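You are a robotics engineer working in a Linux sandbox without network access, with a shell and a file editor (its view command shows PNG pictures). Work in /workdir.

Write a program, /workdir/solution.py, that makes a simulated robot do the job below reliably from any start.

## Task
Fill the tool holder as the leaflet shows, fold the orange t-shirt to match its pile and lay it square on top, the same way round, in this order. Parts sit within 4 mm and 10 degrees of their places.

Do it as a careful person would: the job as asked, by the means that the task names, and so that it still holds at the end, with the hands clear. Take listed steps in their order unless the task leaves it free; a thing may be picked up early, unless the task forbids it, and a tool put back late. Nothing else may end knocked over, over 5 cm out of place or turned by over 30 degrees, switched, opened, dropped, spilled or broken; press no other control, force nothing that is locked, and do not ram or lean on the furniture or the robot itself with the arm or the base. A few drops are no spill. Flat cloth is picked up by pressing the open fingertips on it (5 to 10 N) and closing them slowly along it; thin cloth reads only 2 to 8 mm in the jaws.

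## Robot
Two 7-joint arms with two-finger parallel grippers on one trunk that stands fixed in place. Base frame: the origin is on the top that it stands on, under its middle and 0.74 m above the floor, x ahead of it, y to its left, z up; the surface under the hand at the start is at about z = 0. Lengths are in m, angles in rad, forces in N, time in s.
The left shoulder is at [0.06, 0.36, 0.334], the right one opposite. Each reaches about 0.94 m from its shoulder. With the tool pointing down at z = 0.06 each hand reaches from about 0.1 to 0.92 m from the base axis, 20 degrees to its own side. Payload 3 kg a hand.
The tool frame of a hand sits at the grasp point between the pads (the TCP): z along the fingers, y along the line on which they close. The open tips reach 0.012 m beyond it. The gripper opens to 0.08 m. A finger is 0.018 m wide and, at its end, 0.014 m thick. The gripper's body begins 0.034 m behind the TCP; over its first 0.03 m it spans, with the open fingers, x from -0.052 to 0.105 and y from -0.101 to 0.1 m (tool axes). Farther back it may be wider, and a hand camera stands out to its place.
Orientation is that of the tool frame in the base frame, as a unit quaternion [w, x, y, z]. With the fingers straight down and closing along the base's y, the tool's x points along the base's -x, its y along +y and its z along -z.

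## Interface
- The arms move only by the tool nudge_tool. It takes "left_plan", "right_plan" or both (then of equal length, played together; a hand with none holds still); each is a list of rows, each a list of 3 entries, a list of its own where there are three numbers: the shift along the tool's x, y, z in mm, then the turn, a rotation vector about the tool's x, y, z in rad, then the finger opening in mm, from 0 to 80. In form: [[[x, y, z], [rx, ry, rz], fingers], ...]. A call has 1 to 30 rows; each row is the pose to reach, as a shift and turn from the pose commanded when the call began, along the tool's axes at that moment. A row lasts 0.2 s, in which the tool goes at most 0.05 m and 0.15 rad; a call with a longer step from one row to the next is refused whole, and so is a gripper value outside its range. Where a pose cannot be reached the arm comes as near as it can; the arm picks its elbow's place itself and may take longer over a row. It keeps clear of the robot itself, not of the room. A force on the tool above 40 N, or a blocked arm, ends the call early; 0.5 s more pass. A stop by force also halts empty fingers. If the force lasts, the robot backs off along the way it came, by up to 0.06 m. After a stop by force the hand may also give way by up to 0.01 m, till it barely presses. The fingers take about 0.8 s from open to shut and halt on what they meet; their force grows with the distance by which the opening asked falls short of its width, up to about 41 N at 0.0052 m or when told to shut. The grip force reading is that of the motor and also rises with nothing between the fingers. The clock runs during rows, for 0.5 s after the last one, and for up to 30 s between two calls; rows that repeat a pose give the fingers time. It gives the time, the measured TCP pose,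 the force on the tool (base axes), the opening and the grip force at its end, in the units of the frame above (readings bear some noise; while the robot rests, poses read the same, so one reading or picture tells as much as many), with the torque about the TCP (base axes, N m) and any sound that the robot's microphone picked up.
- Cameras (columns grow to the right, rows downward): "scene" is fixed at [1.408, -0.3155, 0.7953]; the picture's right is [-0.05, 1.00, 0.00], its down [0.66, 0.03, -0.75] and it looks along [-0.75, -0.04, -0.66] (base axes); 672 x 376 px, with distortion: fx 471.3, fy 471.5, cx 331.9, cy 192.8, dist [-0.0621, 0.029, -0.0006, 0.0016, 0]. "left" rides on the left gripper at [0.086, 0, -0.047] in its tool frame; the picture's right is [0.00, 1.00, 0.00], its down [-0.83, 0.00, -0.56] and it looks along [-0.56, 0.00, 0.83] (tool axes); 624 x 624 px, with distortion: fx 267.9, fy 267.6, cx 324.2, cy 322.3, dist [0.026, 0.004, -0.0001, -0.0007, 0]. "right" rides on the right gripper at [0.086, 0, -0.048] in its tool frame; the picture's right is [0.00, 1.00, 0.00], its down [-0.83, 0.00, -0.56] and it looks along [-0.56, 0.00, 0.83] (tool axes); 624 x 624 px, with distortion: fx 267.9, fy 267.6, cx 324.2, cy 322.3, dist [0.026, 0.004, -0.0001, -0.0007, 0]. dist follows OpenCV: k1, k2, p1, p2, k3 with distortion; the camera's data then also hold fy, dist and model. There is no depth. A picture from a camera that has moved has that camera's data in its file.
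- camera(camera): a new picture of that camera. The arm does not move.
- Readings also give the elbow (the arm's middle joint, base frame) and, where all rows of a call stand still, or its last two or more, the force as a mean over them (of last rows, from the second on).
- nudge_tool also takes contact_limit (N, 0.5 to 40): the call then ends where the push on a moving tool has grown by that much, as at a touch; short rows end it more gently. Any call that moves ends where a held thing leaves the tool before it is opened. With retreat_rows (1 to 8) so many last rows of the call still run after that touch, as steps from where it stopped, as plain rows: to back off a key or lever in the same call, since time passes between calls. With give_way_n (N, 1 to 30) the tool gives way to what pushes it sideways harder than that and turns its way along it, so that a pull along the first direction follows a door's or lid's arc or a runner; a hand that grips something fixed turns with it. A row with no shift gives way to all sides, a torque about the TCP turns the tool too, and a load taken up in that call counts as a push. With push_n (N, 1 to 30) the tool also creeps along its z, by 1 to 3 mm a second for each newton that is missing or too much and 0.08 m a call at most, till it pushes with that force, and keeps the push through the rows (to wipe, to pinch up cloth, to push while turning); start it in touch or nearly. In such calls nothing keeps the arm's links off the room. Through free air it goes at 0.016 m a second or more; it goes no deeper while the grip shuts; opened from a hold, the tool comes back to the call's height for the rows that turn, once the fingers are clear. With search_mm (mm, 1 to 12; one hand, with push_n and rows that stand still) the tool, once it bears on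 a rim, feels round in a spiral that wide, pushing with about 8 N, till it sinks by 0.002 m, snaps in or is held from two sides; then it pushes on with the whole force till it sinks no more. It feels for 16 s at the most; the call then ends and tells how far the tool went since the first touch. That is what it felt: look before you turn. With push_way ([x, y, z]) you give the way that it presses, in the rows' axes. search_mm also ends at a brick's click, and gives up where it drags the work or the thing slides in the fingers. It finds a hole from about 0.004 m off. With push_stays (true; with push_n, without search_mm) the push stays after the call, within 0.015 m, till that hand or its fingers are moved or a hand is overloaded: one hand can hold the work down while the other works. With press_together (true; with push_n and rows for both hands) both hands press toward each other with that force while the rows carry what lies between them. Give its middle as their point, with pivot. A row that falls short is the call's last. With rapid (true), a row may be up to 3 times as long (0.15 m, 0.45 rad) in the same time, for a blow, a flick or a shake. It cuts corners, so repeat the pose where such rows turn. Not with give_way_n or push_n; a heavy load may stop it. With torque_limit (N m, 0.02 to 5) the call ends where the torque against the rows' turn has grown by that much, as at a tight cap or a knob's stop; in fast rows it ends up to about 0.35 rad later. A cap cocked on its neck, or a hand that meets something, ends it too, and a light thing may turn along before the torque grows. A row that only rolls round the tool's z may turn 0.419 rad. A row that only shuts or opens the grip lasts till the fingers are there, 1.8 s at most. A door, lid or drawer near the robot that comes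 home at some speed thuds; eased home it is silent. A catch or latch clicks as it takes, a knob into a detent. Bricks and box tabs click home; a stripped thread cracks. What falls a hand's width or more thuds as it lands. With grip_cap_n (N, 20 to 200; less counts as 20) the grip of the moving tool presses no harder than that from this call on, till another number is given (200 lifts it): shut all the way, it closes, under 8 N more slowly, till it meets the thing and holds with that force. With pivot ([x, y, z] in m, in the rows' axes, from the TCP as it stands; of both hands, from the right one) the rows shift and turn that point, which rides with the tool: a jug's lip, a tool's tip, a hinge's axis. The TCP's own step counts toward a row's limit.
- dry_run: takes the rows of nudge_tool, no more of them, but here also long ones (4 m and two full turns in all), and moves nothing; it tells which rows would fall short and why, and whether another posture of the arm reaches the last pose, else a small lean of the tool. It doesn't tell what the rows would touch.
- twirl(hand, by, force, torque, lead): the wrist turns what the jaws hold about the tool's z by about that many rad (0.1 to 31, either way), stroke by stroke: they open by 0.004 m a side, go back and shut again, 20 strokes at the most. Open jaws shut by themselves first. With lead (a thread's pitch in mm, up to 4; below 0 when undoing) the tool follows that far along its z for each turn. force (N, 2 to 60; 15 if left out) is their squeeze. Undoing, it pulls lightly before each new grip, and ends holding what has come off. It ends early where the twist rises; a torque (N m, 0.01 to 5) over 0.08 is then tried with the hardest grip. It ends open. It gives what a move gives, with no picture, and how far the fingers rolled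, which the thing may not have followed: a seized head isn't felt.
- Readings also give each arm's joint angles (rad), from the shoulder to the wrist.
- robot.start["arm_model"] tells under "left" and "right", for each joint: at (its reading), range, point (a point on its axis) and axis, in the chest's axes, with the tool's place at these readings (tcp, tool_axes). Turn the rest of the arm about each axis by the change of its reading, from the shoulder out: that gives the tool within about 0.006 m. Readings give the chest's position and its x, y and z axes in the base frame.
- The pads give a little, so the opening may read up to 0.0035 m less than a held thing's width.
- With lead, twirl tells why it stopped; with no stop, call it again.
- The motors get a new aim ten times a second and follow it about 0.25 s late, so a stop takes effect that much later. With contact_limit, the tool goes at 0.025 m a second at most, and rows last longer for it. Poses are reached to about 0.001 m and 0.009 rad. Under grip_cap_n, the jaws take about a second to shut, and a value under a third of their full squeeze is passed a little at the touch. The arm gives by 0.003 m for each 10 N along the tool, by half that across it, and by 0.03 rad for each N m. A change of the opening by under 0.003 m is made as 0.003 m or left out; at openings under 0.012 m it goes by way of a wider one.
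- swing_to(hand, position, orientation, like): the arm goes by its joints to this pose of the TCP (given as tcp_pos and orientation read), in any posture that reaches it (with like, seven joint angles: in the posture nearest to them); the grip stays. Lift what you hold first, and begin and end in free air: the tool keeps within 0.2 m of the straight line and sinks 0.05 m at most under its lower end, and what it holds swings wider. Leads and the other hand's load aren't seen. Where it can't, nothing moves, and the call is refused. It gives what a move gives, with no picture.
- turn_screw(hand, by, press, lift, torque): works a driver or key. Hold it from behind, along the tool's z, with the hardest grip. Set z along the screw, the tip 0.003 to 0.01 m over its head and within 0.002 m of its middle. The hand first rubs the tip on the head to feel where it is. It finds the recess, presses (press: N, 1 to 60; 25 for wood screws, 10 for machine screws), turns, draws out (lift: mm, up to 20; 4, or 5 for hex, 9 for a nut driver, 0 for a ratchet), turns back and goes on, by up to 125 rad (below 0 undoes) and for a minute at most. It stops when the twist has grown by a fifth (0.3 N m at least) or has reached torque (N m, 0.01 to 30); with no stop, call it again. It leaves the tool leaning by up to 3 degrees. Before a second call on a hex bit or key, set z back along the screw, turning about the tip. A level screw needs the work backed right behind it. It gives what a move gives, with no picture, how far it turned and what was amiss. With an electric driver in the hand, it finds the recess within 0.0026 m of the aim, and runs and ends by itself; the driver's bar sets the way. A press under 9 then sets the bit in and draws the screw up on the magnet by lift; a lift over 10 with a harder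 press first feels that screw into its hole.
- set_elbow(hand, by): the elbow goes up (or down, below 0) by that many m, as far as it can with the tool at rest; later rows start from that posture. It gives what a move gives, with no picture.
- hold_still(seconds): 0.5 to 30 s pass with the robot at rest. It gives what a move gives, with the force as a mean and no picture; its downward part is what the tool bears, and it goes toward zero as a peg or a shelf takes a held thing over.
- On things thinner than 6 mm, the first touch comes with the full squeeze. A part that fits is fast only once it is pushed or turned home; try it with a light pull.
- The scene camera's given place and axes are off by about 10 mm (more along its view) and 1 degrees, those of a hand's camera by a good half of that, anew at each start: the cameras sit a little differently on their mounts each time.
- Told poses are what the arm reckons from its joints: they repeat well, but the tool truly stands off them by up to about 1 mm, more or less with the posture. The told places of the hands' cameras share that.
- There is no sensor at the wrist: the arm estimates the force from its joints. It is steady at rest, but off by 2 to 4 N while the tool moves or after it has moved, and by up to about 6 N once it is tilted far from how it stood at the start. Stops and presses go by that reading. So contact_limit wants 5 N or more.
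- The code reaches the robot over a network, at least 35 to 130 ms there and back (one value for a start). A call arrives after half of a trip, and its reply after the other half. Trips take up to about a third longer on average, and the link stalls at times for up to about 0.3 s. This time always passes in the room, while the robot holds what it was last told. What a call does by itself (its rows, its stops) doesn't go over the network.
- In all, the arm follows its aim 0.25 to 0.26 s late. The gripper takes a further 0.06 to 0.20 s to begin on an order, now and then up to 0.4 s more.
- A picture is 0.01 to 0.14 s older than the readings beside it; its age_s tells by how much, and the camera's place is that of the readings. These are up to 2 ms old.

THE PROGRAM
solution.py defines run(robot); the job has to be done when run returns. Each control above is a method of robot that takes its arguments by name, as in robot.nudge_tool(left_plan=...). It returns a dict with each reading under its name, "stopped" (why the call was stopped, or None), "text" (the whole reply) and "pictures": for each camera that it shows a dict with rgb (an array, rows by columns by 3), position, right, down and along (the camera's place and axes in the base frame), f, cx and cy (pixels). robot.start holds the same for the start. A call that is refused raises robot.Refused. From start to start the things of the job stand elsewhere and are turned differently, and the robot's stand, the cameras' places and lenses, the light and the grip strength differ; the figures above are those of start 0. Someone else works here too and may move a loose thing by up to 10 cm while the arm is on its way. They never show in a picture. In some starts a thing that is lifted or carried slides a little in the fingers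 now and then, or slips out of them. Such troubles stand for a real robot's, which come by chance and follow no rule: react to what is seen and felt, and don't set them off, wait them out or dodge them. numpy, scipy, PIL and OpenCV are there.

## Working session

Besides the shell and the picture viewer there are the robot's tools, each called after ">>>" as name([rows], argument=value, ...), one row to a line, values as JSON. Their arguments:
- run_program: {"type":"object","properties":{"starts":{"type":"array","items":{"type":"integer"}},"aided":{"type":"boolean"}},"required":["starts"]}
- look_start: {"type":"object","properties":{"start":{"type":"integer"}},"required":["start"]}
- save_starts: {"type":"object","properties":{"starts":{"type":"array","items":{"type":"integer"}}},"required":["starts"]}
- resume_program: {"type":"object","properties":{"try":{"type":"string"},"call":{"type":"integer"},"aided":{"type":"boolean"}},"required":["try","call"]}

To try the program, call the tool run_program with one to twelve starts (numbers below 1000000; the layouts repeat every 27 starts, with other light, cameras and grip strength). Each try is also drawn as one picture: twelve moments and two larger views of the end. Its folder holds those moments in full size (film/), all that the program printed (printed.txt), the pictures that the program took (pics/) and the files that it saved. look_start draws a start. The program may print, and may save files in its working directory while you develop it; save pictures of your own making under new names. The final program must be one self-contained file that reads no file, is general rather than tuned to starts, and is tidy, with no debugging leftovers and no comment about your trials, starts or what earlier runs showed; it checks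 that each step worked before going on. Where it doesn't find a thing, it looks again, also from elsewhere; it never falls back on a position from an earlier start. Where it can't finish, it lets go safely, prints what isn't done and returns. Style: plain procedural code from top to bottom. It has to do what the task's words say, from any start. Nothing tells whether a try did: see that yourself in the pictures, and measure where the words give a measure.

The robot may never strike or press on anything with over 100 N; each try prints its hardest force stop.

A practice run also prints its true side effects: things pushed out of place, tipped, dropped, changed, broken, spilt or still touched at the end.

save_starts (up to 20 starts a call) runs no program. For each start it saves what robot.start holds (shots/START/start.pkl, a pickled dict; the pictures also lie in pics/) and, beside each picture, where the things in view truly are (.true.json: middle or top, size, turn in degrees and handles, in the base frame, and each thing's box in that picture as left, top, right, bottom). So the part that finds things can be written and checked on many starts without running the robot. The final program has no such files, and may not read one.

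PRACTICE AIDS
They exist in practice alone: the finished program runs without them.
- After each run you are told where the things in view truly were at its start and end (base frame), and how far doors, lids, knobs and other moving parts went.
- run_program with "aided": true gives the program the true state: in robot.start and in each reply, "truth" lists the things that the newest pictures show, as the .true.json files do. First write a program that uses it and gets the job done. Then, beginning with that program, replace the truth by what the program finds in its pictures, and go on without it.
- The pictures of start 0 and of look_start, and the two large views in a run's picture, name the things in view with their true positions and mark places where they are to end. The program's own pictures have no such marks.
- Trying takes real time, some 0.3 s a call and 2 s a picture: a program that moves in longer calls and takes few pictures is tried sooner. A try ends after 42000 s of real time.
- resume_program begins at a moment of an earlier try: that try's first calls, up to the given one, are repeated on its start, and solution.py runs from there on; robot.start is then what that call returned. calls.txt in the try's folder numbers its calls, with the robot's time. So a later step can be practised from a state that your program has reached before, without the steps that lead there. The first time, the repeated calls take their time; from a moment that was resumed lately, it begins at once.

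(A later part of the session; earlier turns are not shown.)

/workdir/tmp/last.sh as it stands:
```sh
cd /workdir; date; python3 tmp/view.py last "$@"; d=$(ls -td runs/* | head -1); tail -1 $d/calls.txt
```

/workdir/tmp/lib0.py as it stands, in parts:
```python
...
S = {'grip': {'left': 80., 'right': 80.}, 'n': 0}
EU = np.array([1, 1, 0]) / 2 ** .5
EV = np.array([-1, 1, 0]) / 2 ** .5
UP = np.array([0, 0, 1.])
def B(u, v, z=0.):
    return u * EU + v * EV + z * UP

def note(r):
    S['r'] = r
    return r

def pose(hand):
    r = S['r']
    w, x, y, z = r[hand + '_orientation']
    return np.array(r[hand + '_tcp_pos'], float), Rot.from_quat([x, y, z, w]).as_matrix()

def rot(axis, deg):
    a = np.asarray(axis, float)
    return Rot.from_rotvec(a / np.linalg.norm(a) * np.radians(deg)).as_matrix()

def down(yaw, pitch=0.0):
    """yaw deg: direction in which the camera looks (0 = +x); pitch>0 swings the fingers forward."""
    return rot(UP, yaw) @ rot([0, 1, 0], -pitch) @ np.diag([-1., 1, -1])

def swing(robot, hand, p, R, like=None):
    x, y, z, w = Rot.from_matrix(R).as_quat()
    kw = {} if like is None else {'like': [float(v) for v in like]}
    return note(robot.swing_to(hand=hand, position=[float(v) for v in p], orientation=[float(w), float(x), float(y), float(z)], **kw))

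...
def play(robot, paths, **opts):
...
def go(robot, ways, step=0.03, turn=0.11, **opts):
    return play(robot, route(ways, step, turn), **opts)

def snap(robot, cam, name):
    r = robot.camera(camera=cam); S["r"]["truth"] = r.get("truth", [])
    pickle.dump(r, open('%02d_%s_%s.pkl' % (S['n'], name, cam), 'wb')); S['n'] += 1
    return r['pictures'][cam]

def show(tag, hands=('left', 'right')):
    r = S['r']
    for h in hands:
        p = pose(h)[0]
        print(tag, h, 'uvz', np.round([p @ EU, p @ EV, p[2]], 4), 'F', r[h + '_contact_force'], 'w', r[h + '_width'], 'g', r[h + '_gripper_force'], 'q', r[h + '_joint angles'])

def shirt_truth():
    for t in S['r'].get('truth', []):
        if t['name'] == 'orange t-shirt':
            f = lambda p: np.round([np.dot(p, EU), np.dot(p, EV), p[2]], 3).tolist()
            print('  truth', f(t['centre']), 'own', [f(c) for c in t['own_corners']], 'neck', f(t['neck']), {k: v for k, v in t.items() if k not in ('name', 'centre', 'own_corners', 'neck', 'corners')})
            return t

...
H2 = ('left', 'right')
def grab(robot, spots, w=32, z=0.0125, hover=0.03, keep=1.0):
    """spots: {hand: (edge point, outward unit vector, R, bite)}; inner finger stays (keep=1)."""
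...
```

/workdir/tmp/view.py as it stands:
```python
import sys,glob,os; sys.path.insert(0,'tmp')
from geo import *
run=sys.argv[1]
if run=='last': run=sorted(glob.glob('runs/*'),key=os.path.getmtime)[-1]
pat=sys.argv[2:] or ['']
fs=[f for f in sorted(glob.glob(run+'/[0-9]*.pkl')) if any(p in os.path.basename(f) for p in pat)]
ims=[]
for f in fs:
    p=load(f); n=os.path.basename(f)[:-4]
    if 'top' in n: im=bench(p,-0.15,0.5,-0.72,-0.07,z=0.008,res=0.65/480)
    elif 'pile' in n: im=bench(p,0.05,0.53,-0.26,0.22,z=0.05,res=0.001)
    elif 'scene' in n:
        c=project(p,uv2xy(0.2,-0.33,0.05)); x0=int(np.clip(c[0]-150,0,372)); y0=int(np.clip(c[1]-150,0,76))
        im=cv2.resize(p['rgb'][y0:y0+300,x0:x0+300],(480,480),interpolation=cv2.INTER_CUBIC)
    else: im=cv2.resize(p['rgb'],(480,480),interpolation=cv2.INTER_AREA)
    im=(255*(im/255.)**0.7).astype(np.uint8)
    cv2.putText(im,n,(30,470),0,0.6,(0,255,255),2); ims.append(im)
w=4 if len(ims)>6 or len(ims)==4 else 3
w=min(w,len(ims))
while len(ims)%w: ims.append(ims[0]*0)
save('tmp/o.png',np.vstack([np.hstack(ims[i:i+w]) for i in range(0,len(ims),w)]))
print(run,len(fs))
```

```bash
cd /workdir; cat tmp/lib0.py > solution.py; cat >> solution.py <<'E'

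def run(robot):
    note(robot.start)
    S['grip'] = {'left': 40, 'right': 40}
    vc = -0.345
    R = {'left': down(-45, 8), 'right': down(135, 8)}
    V = {'left': vc + 0.078, 'right': vc - 0.078}
    swing(robot, 'left', B(0.41, -0.25, 0.12), R['left'], [0.6, 0.5, 0, 2.4, 0, 0.1, -0.2])
    swing(robot, 'right', B(0.41, -0.44, 0.12), R['right'], [0.6, 0.8, 0, 1.7, 0, 0.7, -1.8])
    grab(robot, {h: (B(0.419, V[h]), EU, R[h], 0.028) for h in H2}, w=38, z=0.0145)
    u0 = 0.391; s = 0.10
    go(robot, {h: [(B(u0 + 0.005, V[h], 0.028),), (B(u0 + s, V[h], 0.03),)] for h in H2}, step=0.02)
    u1 = -0.066 + s + 0.028
    m, d = (u0 + s + u1) / 2, (u0 + s - u1) / 2
    paths = {h: [(B(m + d * np.cos(a), V[h], 0.03 + 0.005 * a / np.pi + 0.62 * d * np.sin(a)), rot(EV, 15 * min(1, a / 2)) @ R[h], 0) for a in np.linspace(0, np.pi, 22)[1:]] for h in H2}
    play(robot, {h: p[:14] for h, p in paths.items()})
    snap(robot, 'left', 'mid'); snap(robot, 'right', 'mid'); t = shirt_truth()
    dv = np.dot(t['neck'], EV) - vc; du = np.dot(t['neck'], EU) - 0.004 + 0.028 - u1
    print('correct', du, dv)
    play(robot, {h: [(q + B(du, dv) * min(1, (i + 1) / 4), Rq, w) for i, (q, Rq, w) in enumerate(p[14:])] for h, p in paths.items()})
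    show('end'); snap(robot, 'scene', 'end'); shirt_truth()
    play(robot, {h: [(B(u1 + du - y, V[h] + dv, 0.035 + z), paths[h][-1][1], w) for z, y, w in ((0, 0, 0), (0.002, 0, 15), (0.002, 0.005, 25), (0.002, 0.015, 25), (0.002, 0.025, 25), (0.01, 0.03, 25), (0.03, 0.03, 40), (0.06, 0.01, 40))] for h in H2})
    go(robot, {'left': [(B(0.15, -0.22, 0.15),), (B(0.25, -0.27, 0.3), down(-45, -10))], 'right': [(B(0.15, -0.5, 0.15), down(90)), (B(0.2, -0.55, 0.25), down(45, -34))]}, step=0.045, turn=0.14)
    snap(robot, 'scene', 'done'); snap(robot, 'left', 'top'); snap(robot, 'right', 'top'); shirt_truth()
E
```

```text
(no output)
```

>>> resume_program(try="runs/009_start2", call=28, aided=true)

```text
start 2: the program ran to its end; ended at 91 s after 15 calls; force stops 0; side effects: none; picture: runs/012_start2/film.png
truly, at the start (base frame, m): chalk reel middle [0.88, -0.347, 0.016], turned 143.0 degrees; pocket tape middle [0.802, -0.402, 0.015], turned 140.0 degrees; plumb bob middle [0.751, -0.324, 0.013], turned 132.0 degrees; white crayon middle [0.741, -0.263, 0.009], turned 135.0 degrees; black crayon middle [0.661, -0.269, 0.009], turned 133.0 degrees; chalk flask middle [0.9, -0.477, 0.051], turned 157.0 degrees; orange t-shirt middle [0.418, -0.19, 0.002], its own corners (two of the hem, then the upper outer ends) [[0.473, 0.122, 0.002], [0.73, -0.136, 0.003], [0.522, -0.474, 0.003], [0.134, -0.086, 0.003]], the middle of its top edge [0.259, -0.349, 0.002], 100% lying open; tool holder leaflet middle [0.52, -0.769, 0.133], turned 137.0 degrees
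truly, at the end (base frame, m): chalk reel middle [0.88, -0.347, 0.016], turned 143.0 degrees; pocket tape middle [0.802, -0.402, 0.015], turned 140.0 degrees; plumb bob middle [0.751, -0.324, 0.013], turned 132.0 degrees; white crayon middle [0.741, -0.263, 0.009], turned 135.0 degrees; black crayon middle [0.661, -0.269, 0.009], turned 133.0 degrees; chalk flask middle [0.9, -0.477, 0.051], turned 157.0 degrees; orange t-shirt middle [0.349, -0.136, 0.012], its own corners (two of the hem, then the upper outer ends) [[0.227, -0.206, 0.002], [0.286, -0.258, 0.003], [0.283, -0.103, 0.01], [0.373, -0.18, 0.015]], the middle of its top edge [0.269, -0.216, 0.002], 26% lying open; folded orange t-shirt middle [0.165, 0.164, 0.031], turned 130.0 degrees; folded orange t-shirt middle [0.166, 0.167, 0.01], turned 127.0 degrees
grab left uvz [ 0.3917 -0.2681  0.0172] F [2.5, 1.0, 3.8] w 0.0039 g 22.1 q [0.658, 0.499, -0.009, 2.45, 0.379, 0.056, -0.513]
grab right uvz [ 0.3932 -0.4229  0.0175] F [0.8, 1.9, 5.7] w 0.0036 g 14.7 q [0.382, 0.735, 0.182, 1.89, 0.01, 0.559, -1.845]
  short right 0.0046 0.006 [] [0.461, 0.948, 0.154, 1.435, 0.005, 0.796, -1.805]
  truth [0.183, -0.343, 0.031] own [[0.174, -0.301, 0.154], [0.142, -0.374, 0.157], [0.127, -0.273, 0.012], [0.139, -0.39, 0.018]] neck [0.035, -0.342, 0.002] {'top_z': 0.161, 'lies_open': 0.28}
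correct -0.0026446609406726163 0.002760317905710963
end left uvz [ 0.0591 -0.2647  0.0352] F [2.6, -2.1, 1.6] w 0.0037 g 21.9 q [0.958, 0.534, 0.318, 2.358, 0.515, 0.037, -0.065]
end right uvz [ 0.0583 -0.4196  0.0349] F [-0.9, -1.6, 1.3] w 0.0034 g 14.1 q [0.23, 0.192, 0.11, 2.82, -0.012, 0.422, -1.983]
  truth [0.151, -0.342, 0.012] own [[0.062, -0.299, 0.042], [0.022, -0.387, 0.027], [0.126, -0.273, 0.01], [0.136, -0.392, 0.015]] neck [0.035, -0.342, 0.002] {'top_z': 0.047, 'lies_open': 0.25}
  truth [0.151, -0.343, 0.012] own [[0.015, -0.306, 0.002], [0.02, -0.385, 0.003], [0.127, -0.273, 0.01], [0.136, -0.391, 0.015]] neck [0.037, -0.343, 0.002] {'top_z': 0.036, 'lies_open': 0.26}
```

```bash
sh /workdir/tmp/last.sh
```

```text
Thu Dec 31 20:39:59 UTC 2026
runs/012_start2 6
43 91.4 s camera
```

View /workdir/tmp/o.png

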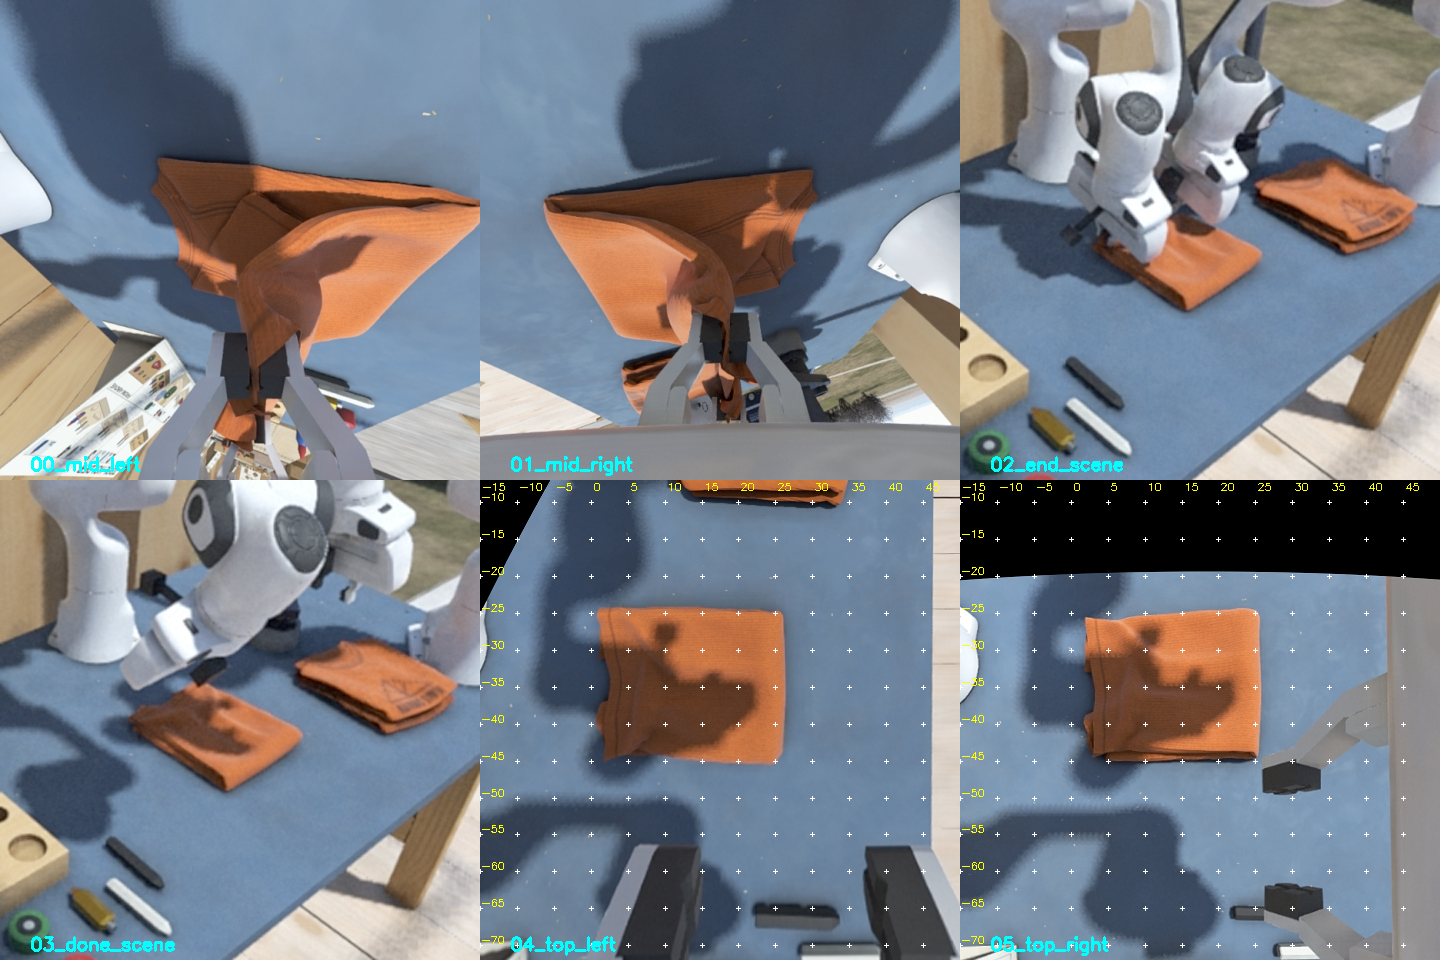

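```bash
cd /workdir; cat tmp/lib0.py > solution.py; cat >> solution.py <<'E'

def run(robot):
    note(robot.start)
    S['grip'] = {'left': 40, 'right': 40}
    vc = -0.349; h = 'right'
    go(robot, {'left': [(B(0.55, -0.15, 0.3), down(-45))]}, step=0.045, turn=0.14)
    swing(robot, 'left', B(0.62, -0.2, 0.2), down(-135, 30))
    swing(robot, 'right', B(0.25, vc, 0.12), down(-45), [0.6, 0.4, 0, 2.3, 0, 0.5, 1.4])
    grab(robot, {h: (B(0.264, vc), EU, down(-45), 0.04)}, w=56, z=0.016, hover=0.055)
    snap(robot, 'right', 'pinch'); snap(robot, 'left', 'pinch')
    go(robot, {h: [(B(0.224, vc, 0.06),), (B(0.21, vc, 0.15),), (B(0.19, vc, 0.24),), (B(0.19, vc, 0.33),)]}, step=0.025)
    show('up', [h]); snap(robot, 'left', 'up'); snap(robot, 'scene', 'up'); shirt_truth()
    c = np.array([0.165, 0.164, 0]); yaw = 40
    a = np.array([np.cos(np.radians(yaw)), np.sin(np.radians(yaw)), 0]); b = np.cross(UP, a)
    go(robot, {h: [(B(0.2, -0.25, 0.33), down(45)), (B(0.2, -0.12, 0.33), down(yaw + 90))]}, step=0.03, turn=0.12)
    R = down(yaw + 90)
    go(robot, {h: [(c - a * 0.11 + UP * 0.33, rot(b, 30) @ R)]}, step=0.02, turn=0.08)
    show('over', [h]); snap(robot, 'left', 'over'); snap(robot, 'scene', 'over'); shirt_truth()
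    L = 0.225
    path = [(c + a * (-0.11 + 0.205 * t ** 1.0) + UP * (0.068 + 0.225 * (1 - t) ** 1.0 + 0.035 * np.sin(np.pi * t)), rot(b, 30 - 10 * t) @ R, 0) for t in np.linspace(0, 1, 16)]
    play(robot, {h: path[:8]}); snap(robot, 'left', 'mid'); shirt_truth()
    play(robot, {h: path[8:]}); show('down', [h]); snap(robot, 'left', 'down'); shirt_truth()
    e, R, _ = path[-1]
    play(robot, {h: [(e + a * y + UP * z, R, w) for z, y, w in ((0, 0, 0), (0.002, 0, 15), (0.004, 0.005, 30), (0.008, 0.012, 45), (0.015, 0.02, 60), (0.03, 0.025, 60), (0.06, 0.025, 60), (0.1, 0.025, 60))]})
    go(robot, {h: [(B(0.25, -0.1, 0.25), down(90, -20))]}, step=0.045, turn=0.14)
    snap(robot, 'right', 'pile'); snap(robot, 'left', 'done'); shirt_truth()
E
```

```text
(no output)
```

>>> resume_program(try="runs/012_start2", call=43, aided=true)

```text
start 2: the program ran to its end; ended at 128 s after 22 calls; force stops 0; side effects: none; picture: runs/013_start2/film.png
truly, at the start (base frame, m): chalk reel middle [0.88, -0.347, 0.016], turned 143.0 degrees; pocket tape middle [0.802, -0.402, 0.015], turned 140.0 degrees; plumb bob middle [0.751, -0.324, 0.013], turned 132.0 degrees; white crayon middle [0.741, -0.263, 0.009], turned 135.0 degrees; black crayon middle [0.661, -0.269, 0.009], turned 133.0 degrees; chalk flask middle [0.9, -0.477, 0.051], turned 157.0 degrees; orange t-shirt middle [0.418, -0.19, 0.002], its own corners (two of the hem, then the upper outer ends) [[0.473, 0.122, 0.002], [0.73, -0.136, 0.003], [0.522, -0.474, 0.003], [0.134, -0.086, 0.003]], the middle of its top edge [0.259, -0.349, 0.002], 100% lying open; tool holder leaflet middle [0.52, -0.769, 0.133], turned 137.0 degrees
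truly, at the end (base frame, m): chalk reel middle [0.88, -0.347, 0.016], turned 143.0 degrees; pocket tape middle [0.802, -0.402, 0.015], turned 140.0 degrees; plumb bob middle [0.751, -0.324, 0.013], turned 132.0 degrees; white crayon middle [0.741, -0.263, 0.009], turned 135.0 degrees; black crayon middle [0.661, -0.269, 0.009], turned 133.0 degrees; chalk flask middle [0.9, -0.477, 0.051], turned 157.0 degrees; orange t-shirt middle [0.155, 0.164, 0.062], its own corners (two of the hem, then the upper outer ends) [[0.077, 0.068, 0.03], [0.079, 0.12, 0.046], [0.155, 0.093, 0.061], [0.1, 0.2, 0.059]], the middle of its top edge [0.059, 0.129, 0.043], 22% lying open; folded orange t-shirt middle [0.165, 0.164, 0.031], turned 130.0 degrees; folded orange t-shirt middle [0.166, 0.167, 0.01], turned 127.0 degrees
  short right 0.005 0.004 [] [0.714, 0.417, -0.033, 2.545, 0.066, 0.176, 1.401]
grab right uvz [ 0.2266 -0.3495  0.0202] F [2.3, 2.7, 8.4] w 0.0075 g 5.0 q [0.714, 0.417, -0.033, 2.545, 0.066, 0.176, 1.401]
up right uvz [ 0.1887 -0.3494  0.3271] F [-0.2, -0.4, -0.7] w 0.0063 g 2.8 q [0.737, -0.431, -0.077, 2.525, -0.037, 1.047, 1.471]
  truth [0.193, -0.356, 0.207] own [[0.172, -0.319, 0.054], [0.16, -0.38, 0.089], [0.212, -0.315, 0.165], [0.202, -0.395, 0.188]] neck [0.171, -0.372, 0.087] {'top_z': 0.335, 'lies_open': 0.09}
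over right uvz [0.1217 0.009  0.3296] F [0.1, -2.0, -0.3] w 0.0039 g 22.4 q [1.508, -0.035, -0.122, 2.094, 0.319, 1.508, -0.974]
  truth [0.11, 0.011, 0.209] own [[0.102, -0.011, 0.058], [0.141, 0.018, 0.087], [0.087, -0.036, 0.168], [0.105, 0.059, 0.192]] neck [0.124, 0.035, 0.094] {'top_z': 0.335, 'lies_open': 0.08}
  truth [0.176, 0.009, 0.115] own [[0.105, -0.001, 0.019], [0.146, 0.025, 0.043], [0.151, -0.035, 0.071], [0.176, 0.066, 0.093]] neck [0.136, 0.04, 0.043] {'top_z': 0.229, 'lies_open': 0.12}
down right uvz [ 0.3276 -0.009   0.0687] F [-1.2, -2.5, 1.0] w 0.0041 g 22.3 q [1.096, 0.717, 0.154, 1.696, 0.084, 1.035, -1.093]
  truth [0.227, 0.006, 0.062] own [[0.103, -0.007, 0.031], [0.141, 0.028, 0.047], [0.177, -0.045, 0.064], [0.212, 0.071, 0.059]] neck [0.133, 0.049, 0.043] {'top_z': 0.092, 'lies_open': 0.21}
  truth [0.226, 0.006, 0.062] own [[0.103, -0.006, 0.03], [0.141, 0.029, 0.046], [0.175, -0.044, 0.061], [0.212, 0.071, 0.059]] neck [0.133, 0.049, 0.043] {'top_z': 0.094, 'lies_open': 0.22}
```

```bash
sh /workdir/tmp/last.sh
```

```text
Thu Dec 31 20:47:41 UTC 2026
runs/013_start2 10
65 128.3 s camera
```

View /workdir/tmp/o.png

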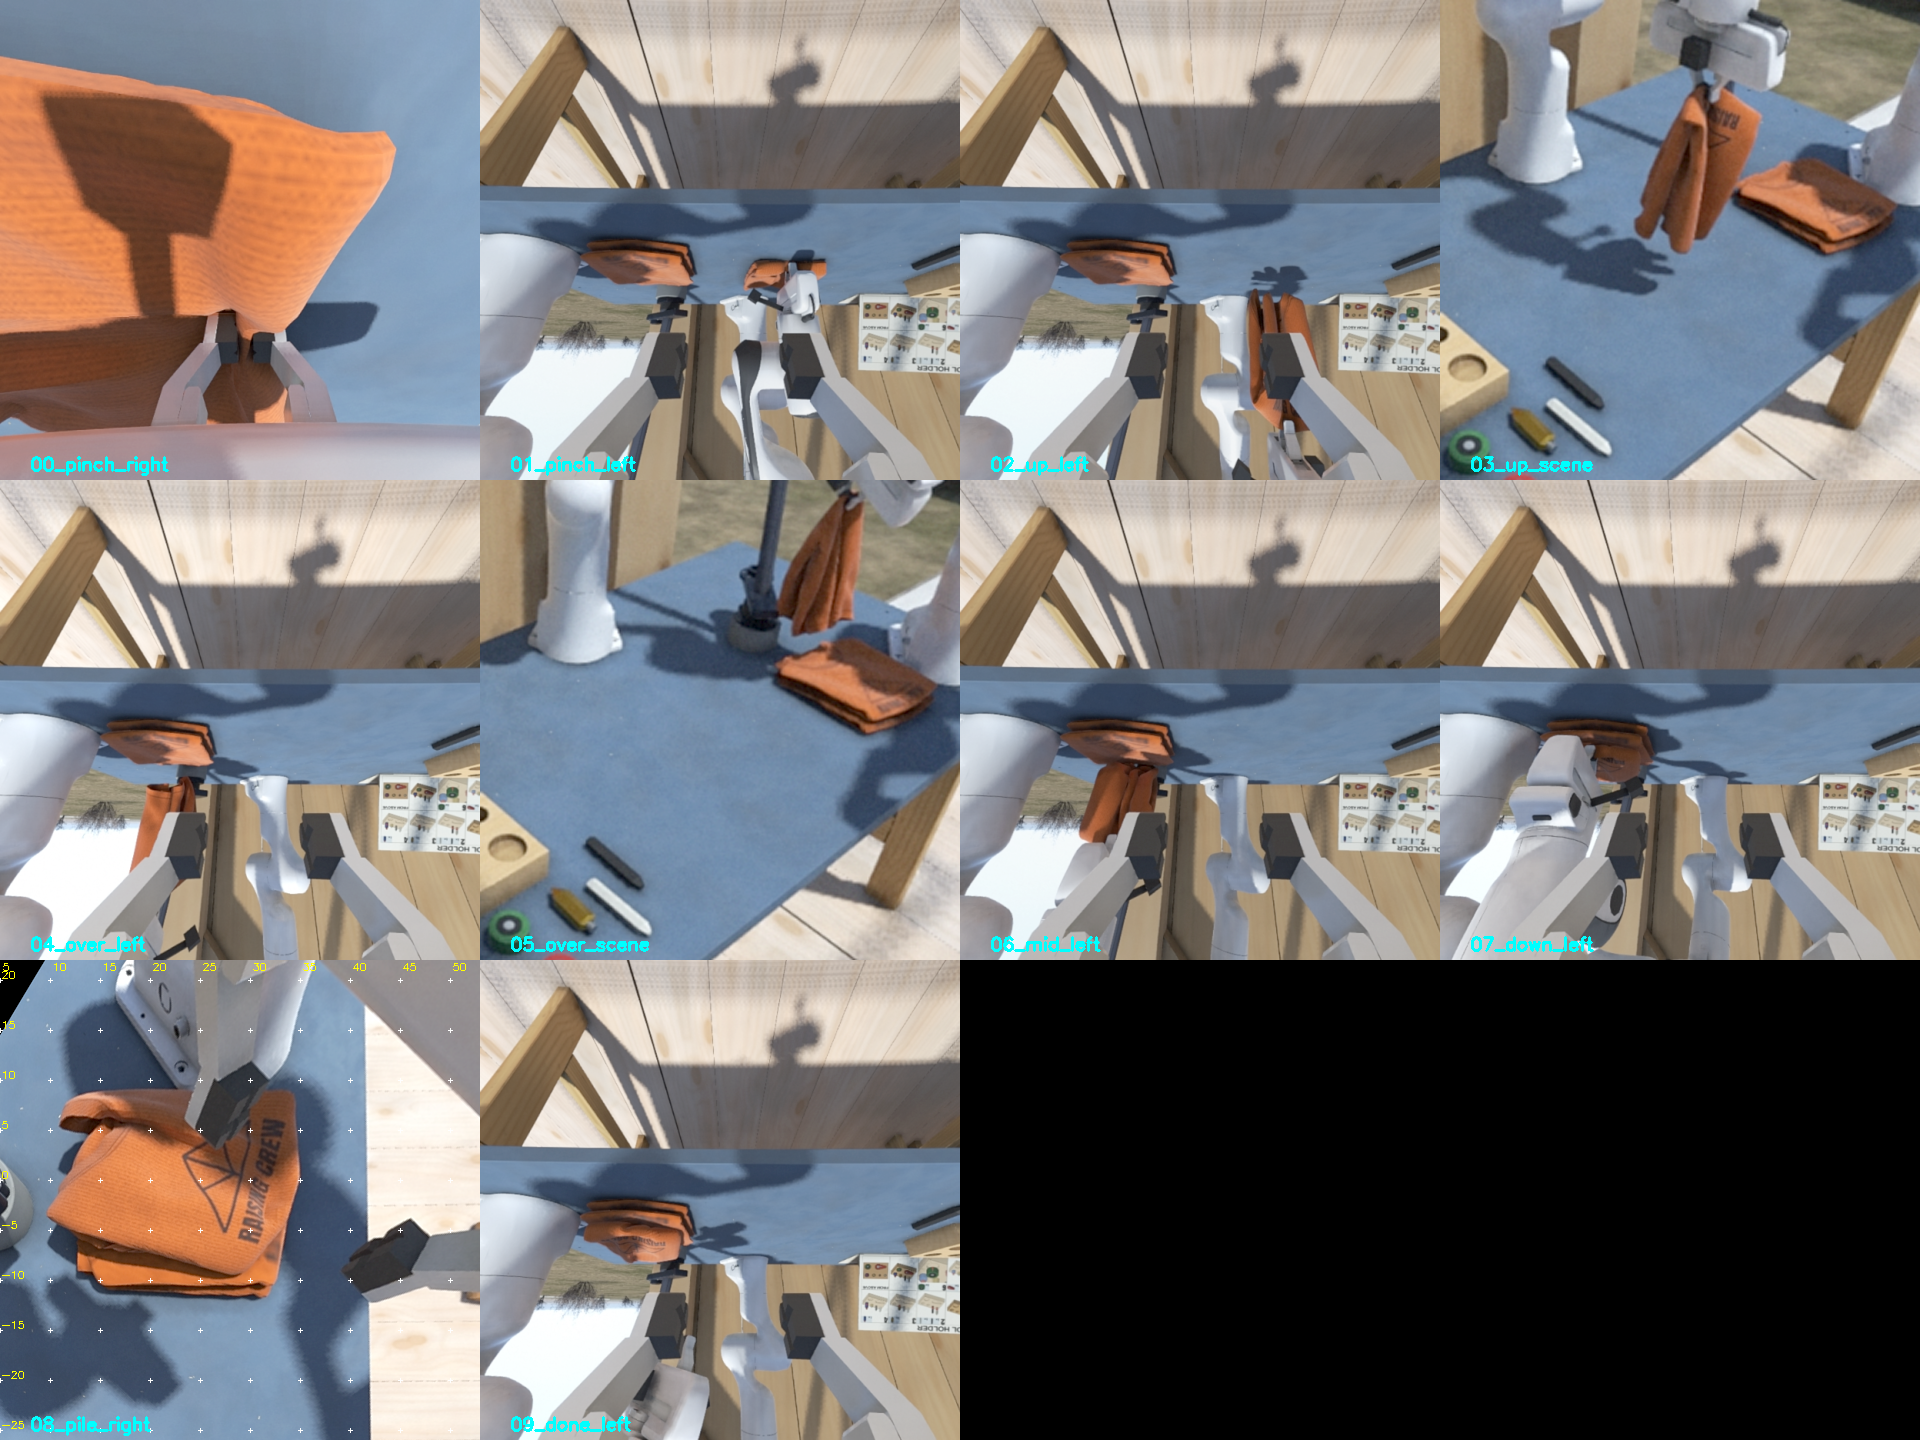

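```bash
cd /workdir; cat tmp/lib0.py > solution.py; cat >> solution.py <<'E'

def run(robot):
    note(robot.start)
    S['grip'] = {'left': 40, 'right': 40}
    vc = -0.349; h = 'right'
    go(robot, {'left': [(B(0.42, -0.12, 0.25), down(-70, 0), 80)]}, step=0.045, turn=0.14)
    swing(robot, 'right', B(0.16, vc, 0.12), down(45), [0.6, 0.4, 0, 2.3, 0, 0.5, 0])
    c = B(0.15, vc)
    go(robot, {h: [(c + UP * 0.1, None, 80), (c + UP * 0.045,)]})
    go(robot, {h: [(c + UP * 0.012,)]}, step=0.004, contact_limit=6)
    show('touch', [h])
    z = pose(h)[0][2] - 0.001
    for yaw in (135, 225):
        go(robot, {h: [(c + B(0.03, 0) * (yaw - 45) / 90 + UP * z, down(yaw))]}, turn=0.12)
        show('turned', [h]); snap(robot, 'left', 'top'); snap(robot, 'scene', 'turn'); shirt_truth()
    go(robot, {h: [(c + B(0.06, 0) + UP * 0.1,), (B(0.15, -0.55, 0.25), down(135))]}, step=0.045, turn=0.14)
    go(robot, {'left': [(B(0.22, -0.3, 0.25), down(-45, -20))]}, step=0.045, turn=0.14)
    snap(robot, 'left', 'top'); snap(robot, 'scene', 'done'); shirt_truth()
E
```

```text
(no output)
```

>>> resume_program(try="runs/012_start2", call=43, aided=true)

```text
start 2: the program ran to its end; ended at 112 s after 14 calls; force stops 0; side effects: none; picture: runs/014_start2/film.png
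truly, at the start (base frame, m): chalk reel middle [0.88, -0.347, 0.016], turned 143.0 degrees; pocket tape middle [0.802, -0.402, 0.015], turned 140.0 degrees; plumb bob middle [0.751, -0.324, 0.013], turned 132.0 degrees; white crayon middle [0.741, -0.263, 0.009], turned 135.0 degrees; black crayon middle [0.661, -0.269, 0.009], turned 133.0 degrees; chalk flask middle [0.9, -0.477, 0.051], turned 157.0 degrees; orange t-shirt middle [0.418, -0.19, 0.002], its own corners (two of the hem, then the upper outer ends) [[0.473, 0.122, 0.002], [0.73, -0.136, 0.003], [0.522, -0.474, 0.003], [0.134, -0.086, 0.003]], the middle of its top edge [0.259, -0.349, 0.002], 100% lying open; tool holder leaflet middle [0.52, -0.769, 0.133], turned 137.0 degrees
truly, at the end (base frame, m): chalk reel middle [0.88, -0.347, 0.016], turned 143.0 degrees; pocket tape middle [0.802, -0.402, 0.015], turned 140.0 degrees; plumb bob middle [0.751, -0.324, 0.013], turned 132.0 degrees; white crayon middle [0.741, -0.263, 0.009], turned 135.0 degrees; black crayon middle [0.661, -0.269, 0.009], turned 133.0 degrees; chalk flask middle [0.9, -0.477, 0.051], turned 157.0 degrees; orange t-shirt middle [0.4, -0.102, 0.011], its own corners (two of the hem, then the upper outer ends) [[0.527, -0.043, 0.002], [0.473, 0.012, 0.003], [0.464, -0.14, 0.01], [0.377, -0.056, 0.013]], the middle of its top edge [0.486, -0.03, 0.002], 26% lying open; folded orange t-shirt middle [0.165, 0.164, 0.031], turned 130.0 degrees; folded orange t-shirt middle [0.166, 0.167, 0.01], turned 127.0 degrees
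  stopped: stopped in row 8 (right hand): the force on the tool changed by as much as was asked; the commanded pose now lies on the row's line, as far along as the tool got
touch right uvz [ 0.151  -0.3492  0.0246] F [-0.5, -1.1, 3.9] w 0.0801 g 0.0 q [0.524, 0.311, 0.054, 2.772, -0.258, 0.059, 0.045]
turned right uvz [ 0.1788 -0.349   0.0242] F [-0.9, -1.5, 4.8] w 0.0797 g 0.2 q [0.169, 0.382, 0.325, 2.644, -0.749, 0.18, -1.138]
  truth [0.173, -0.349, 0.01] own [[0.127, -0.482, 0.002], [0.204, -0.482, 0.003], [0.102, -0.369, 0.01], [0.221, -0.364, 0.005]] neck [0.165, -0.462, 0.002] {'top_z': 0.036, 'lies_open': 0.26}
turned right uvz [ 0.2109 -0.3487  0.0235] F [-0.1, -0.6, 6.4] w 0.0797 g 0.1 q [-0.161, 0.524, 0.639, 2.512, -1.005, 0.356, -2.541]
  truth [0.211, -0.355, 0.01] own [[0.342, -0.403, 0.002], [0.343, -0.326, 0.003], [0.23, -0.426, 0.01], [0.226, -0.307, 0.005]] neck [0.322, -0.365, 0.002] {'top_z': 0.036, 'lies_open': 0.26}
  short left 0.0197 0.039 ['left hand out of reach, approached as far as the arm can: row 6 (row 6: the arm would meet the other arm; short by 0.018 m and 0.035 rad)'] [0.716, 0.145, 0.188, 2.059, 0.009, 1.262, 0.086]
  truth [0.211, -0.355, 0.011] own [[0.342, -0.403, 0.002], [0.343, -0.326, 0.003], [0.229, -0.427, 0.01], [0.227, -0.306, 0.013]] neck [0.322, -0.365, 0.002] {'top_z': 0.035, 'lies_open': 0.26}
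```

```bash
sh /workdir/tmp/last.sh
```

```text
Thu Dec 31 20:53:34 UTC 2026
runs/014_start2 6
57 112.3 s camera
```

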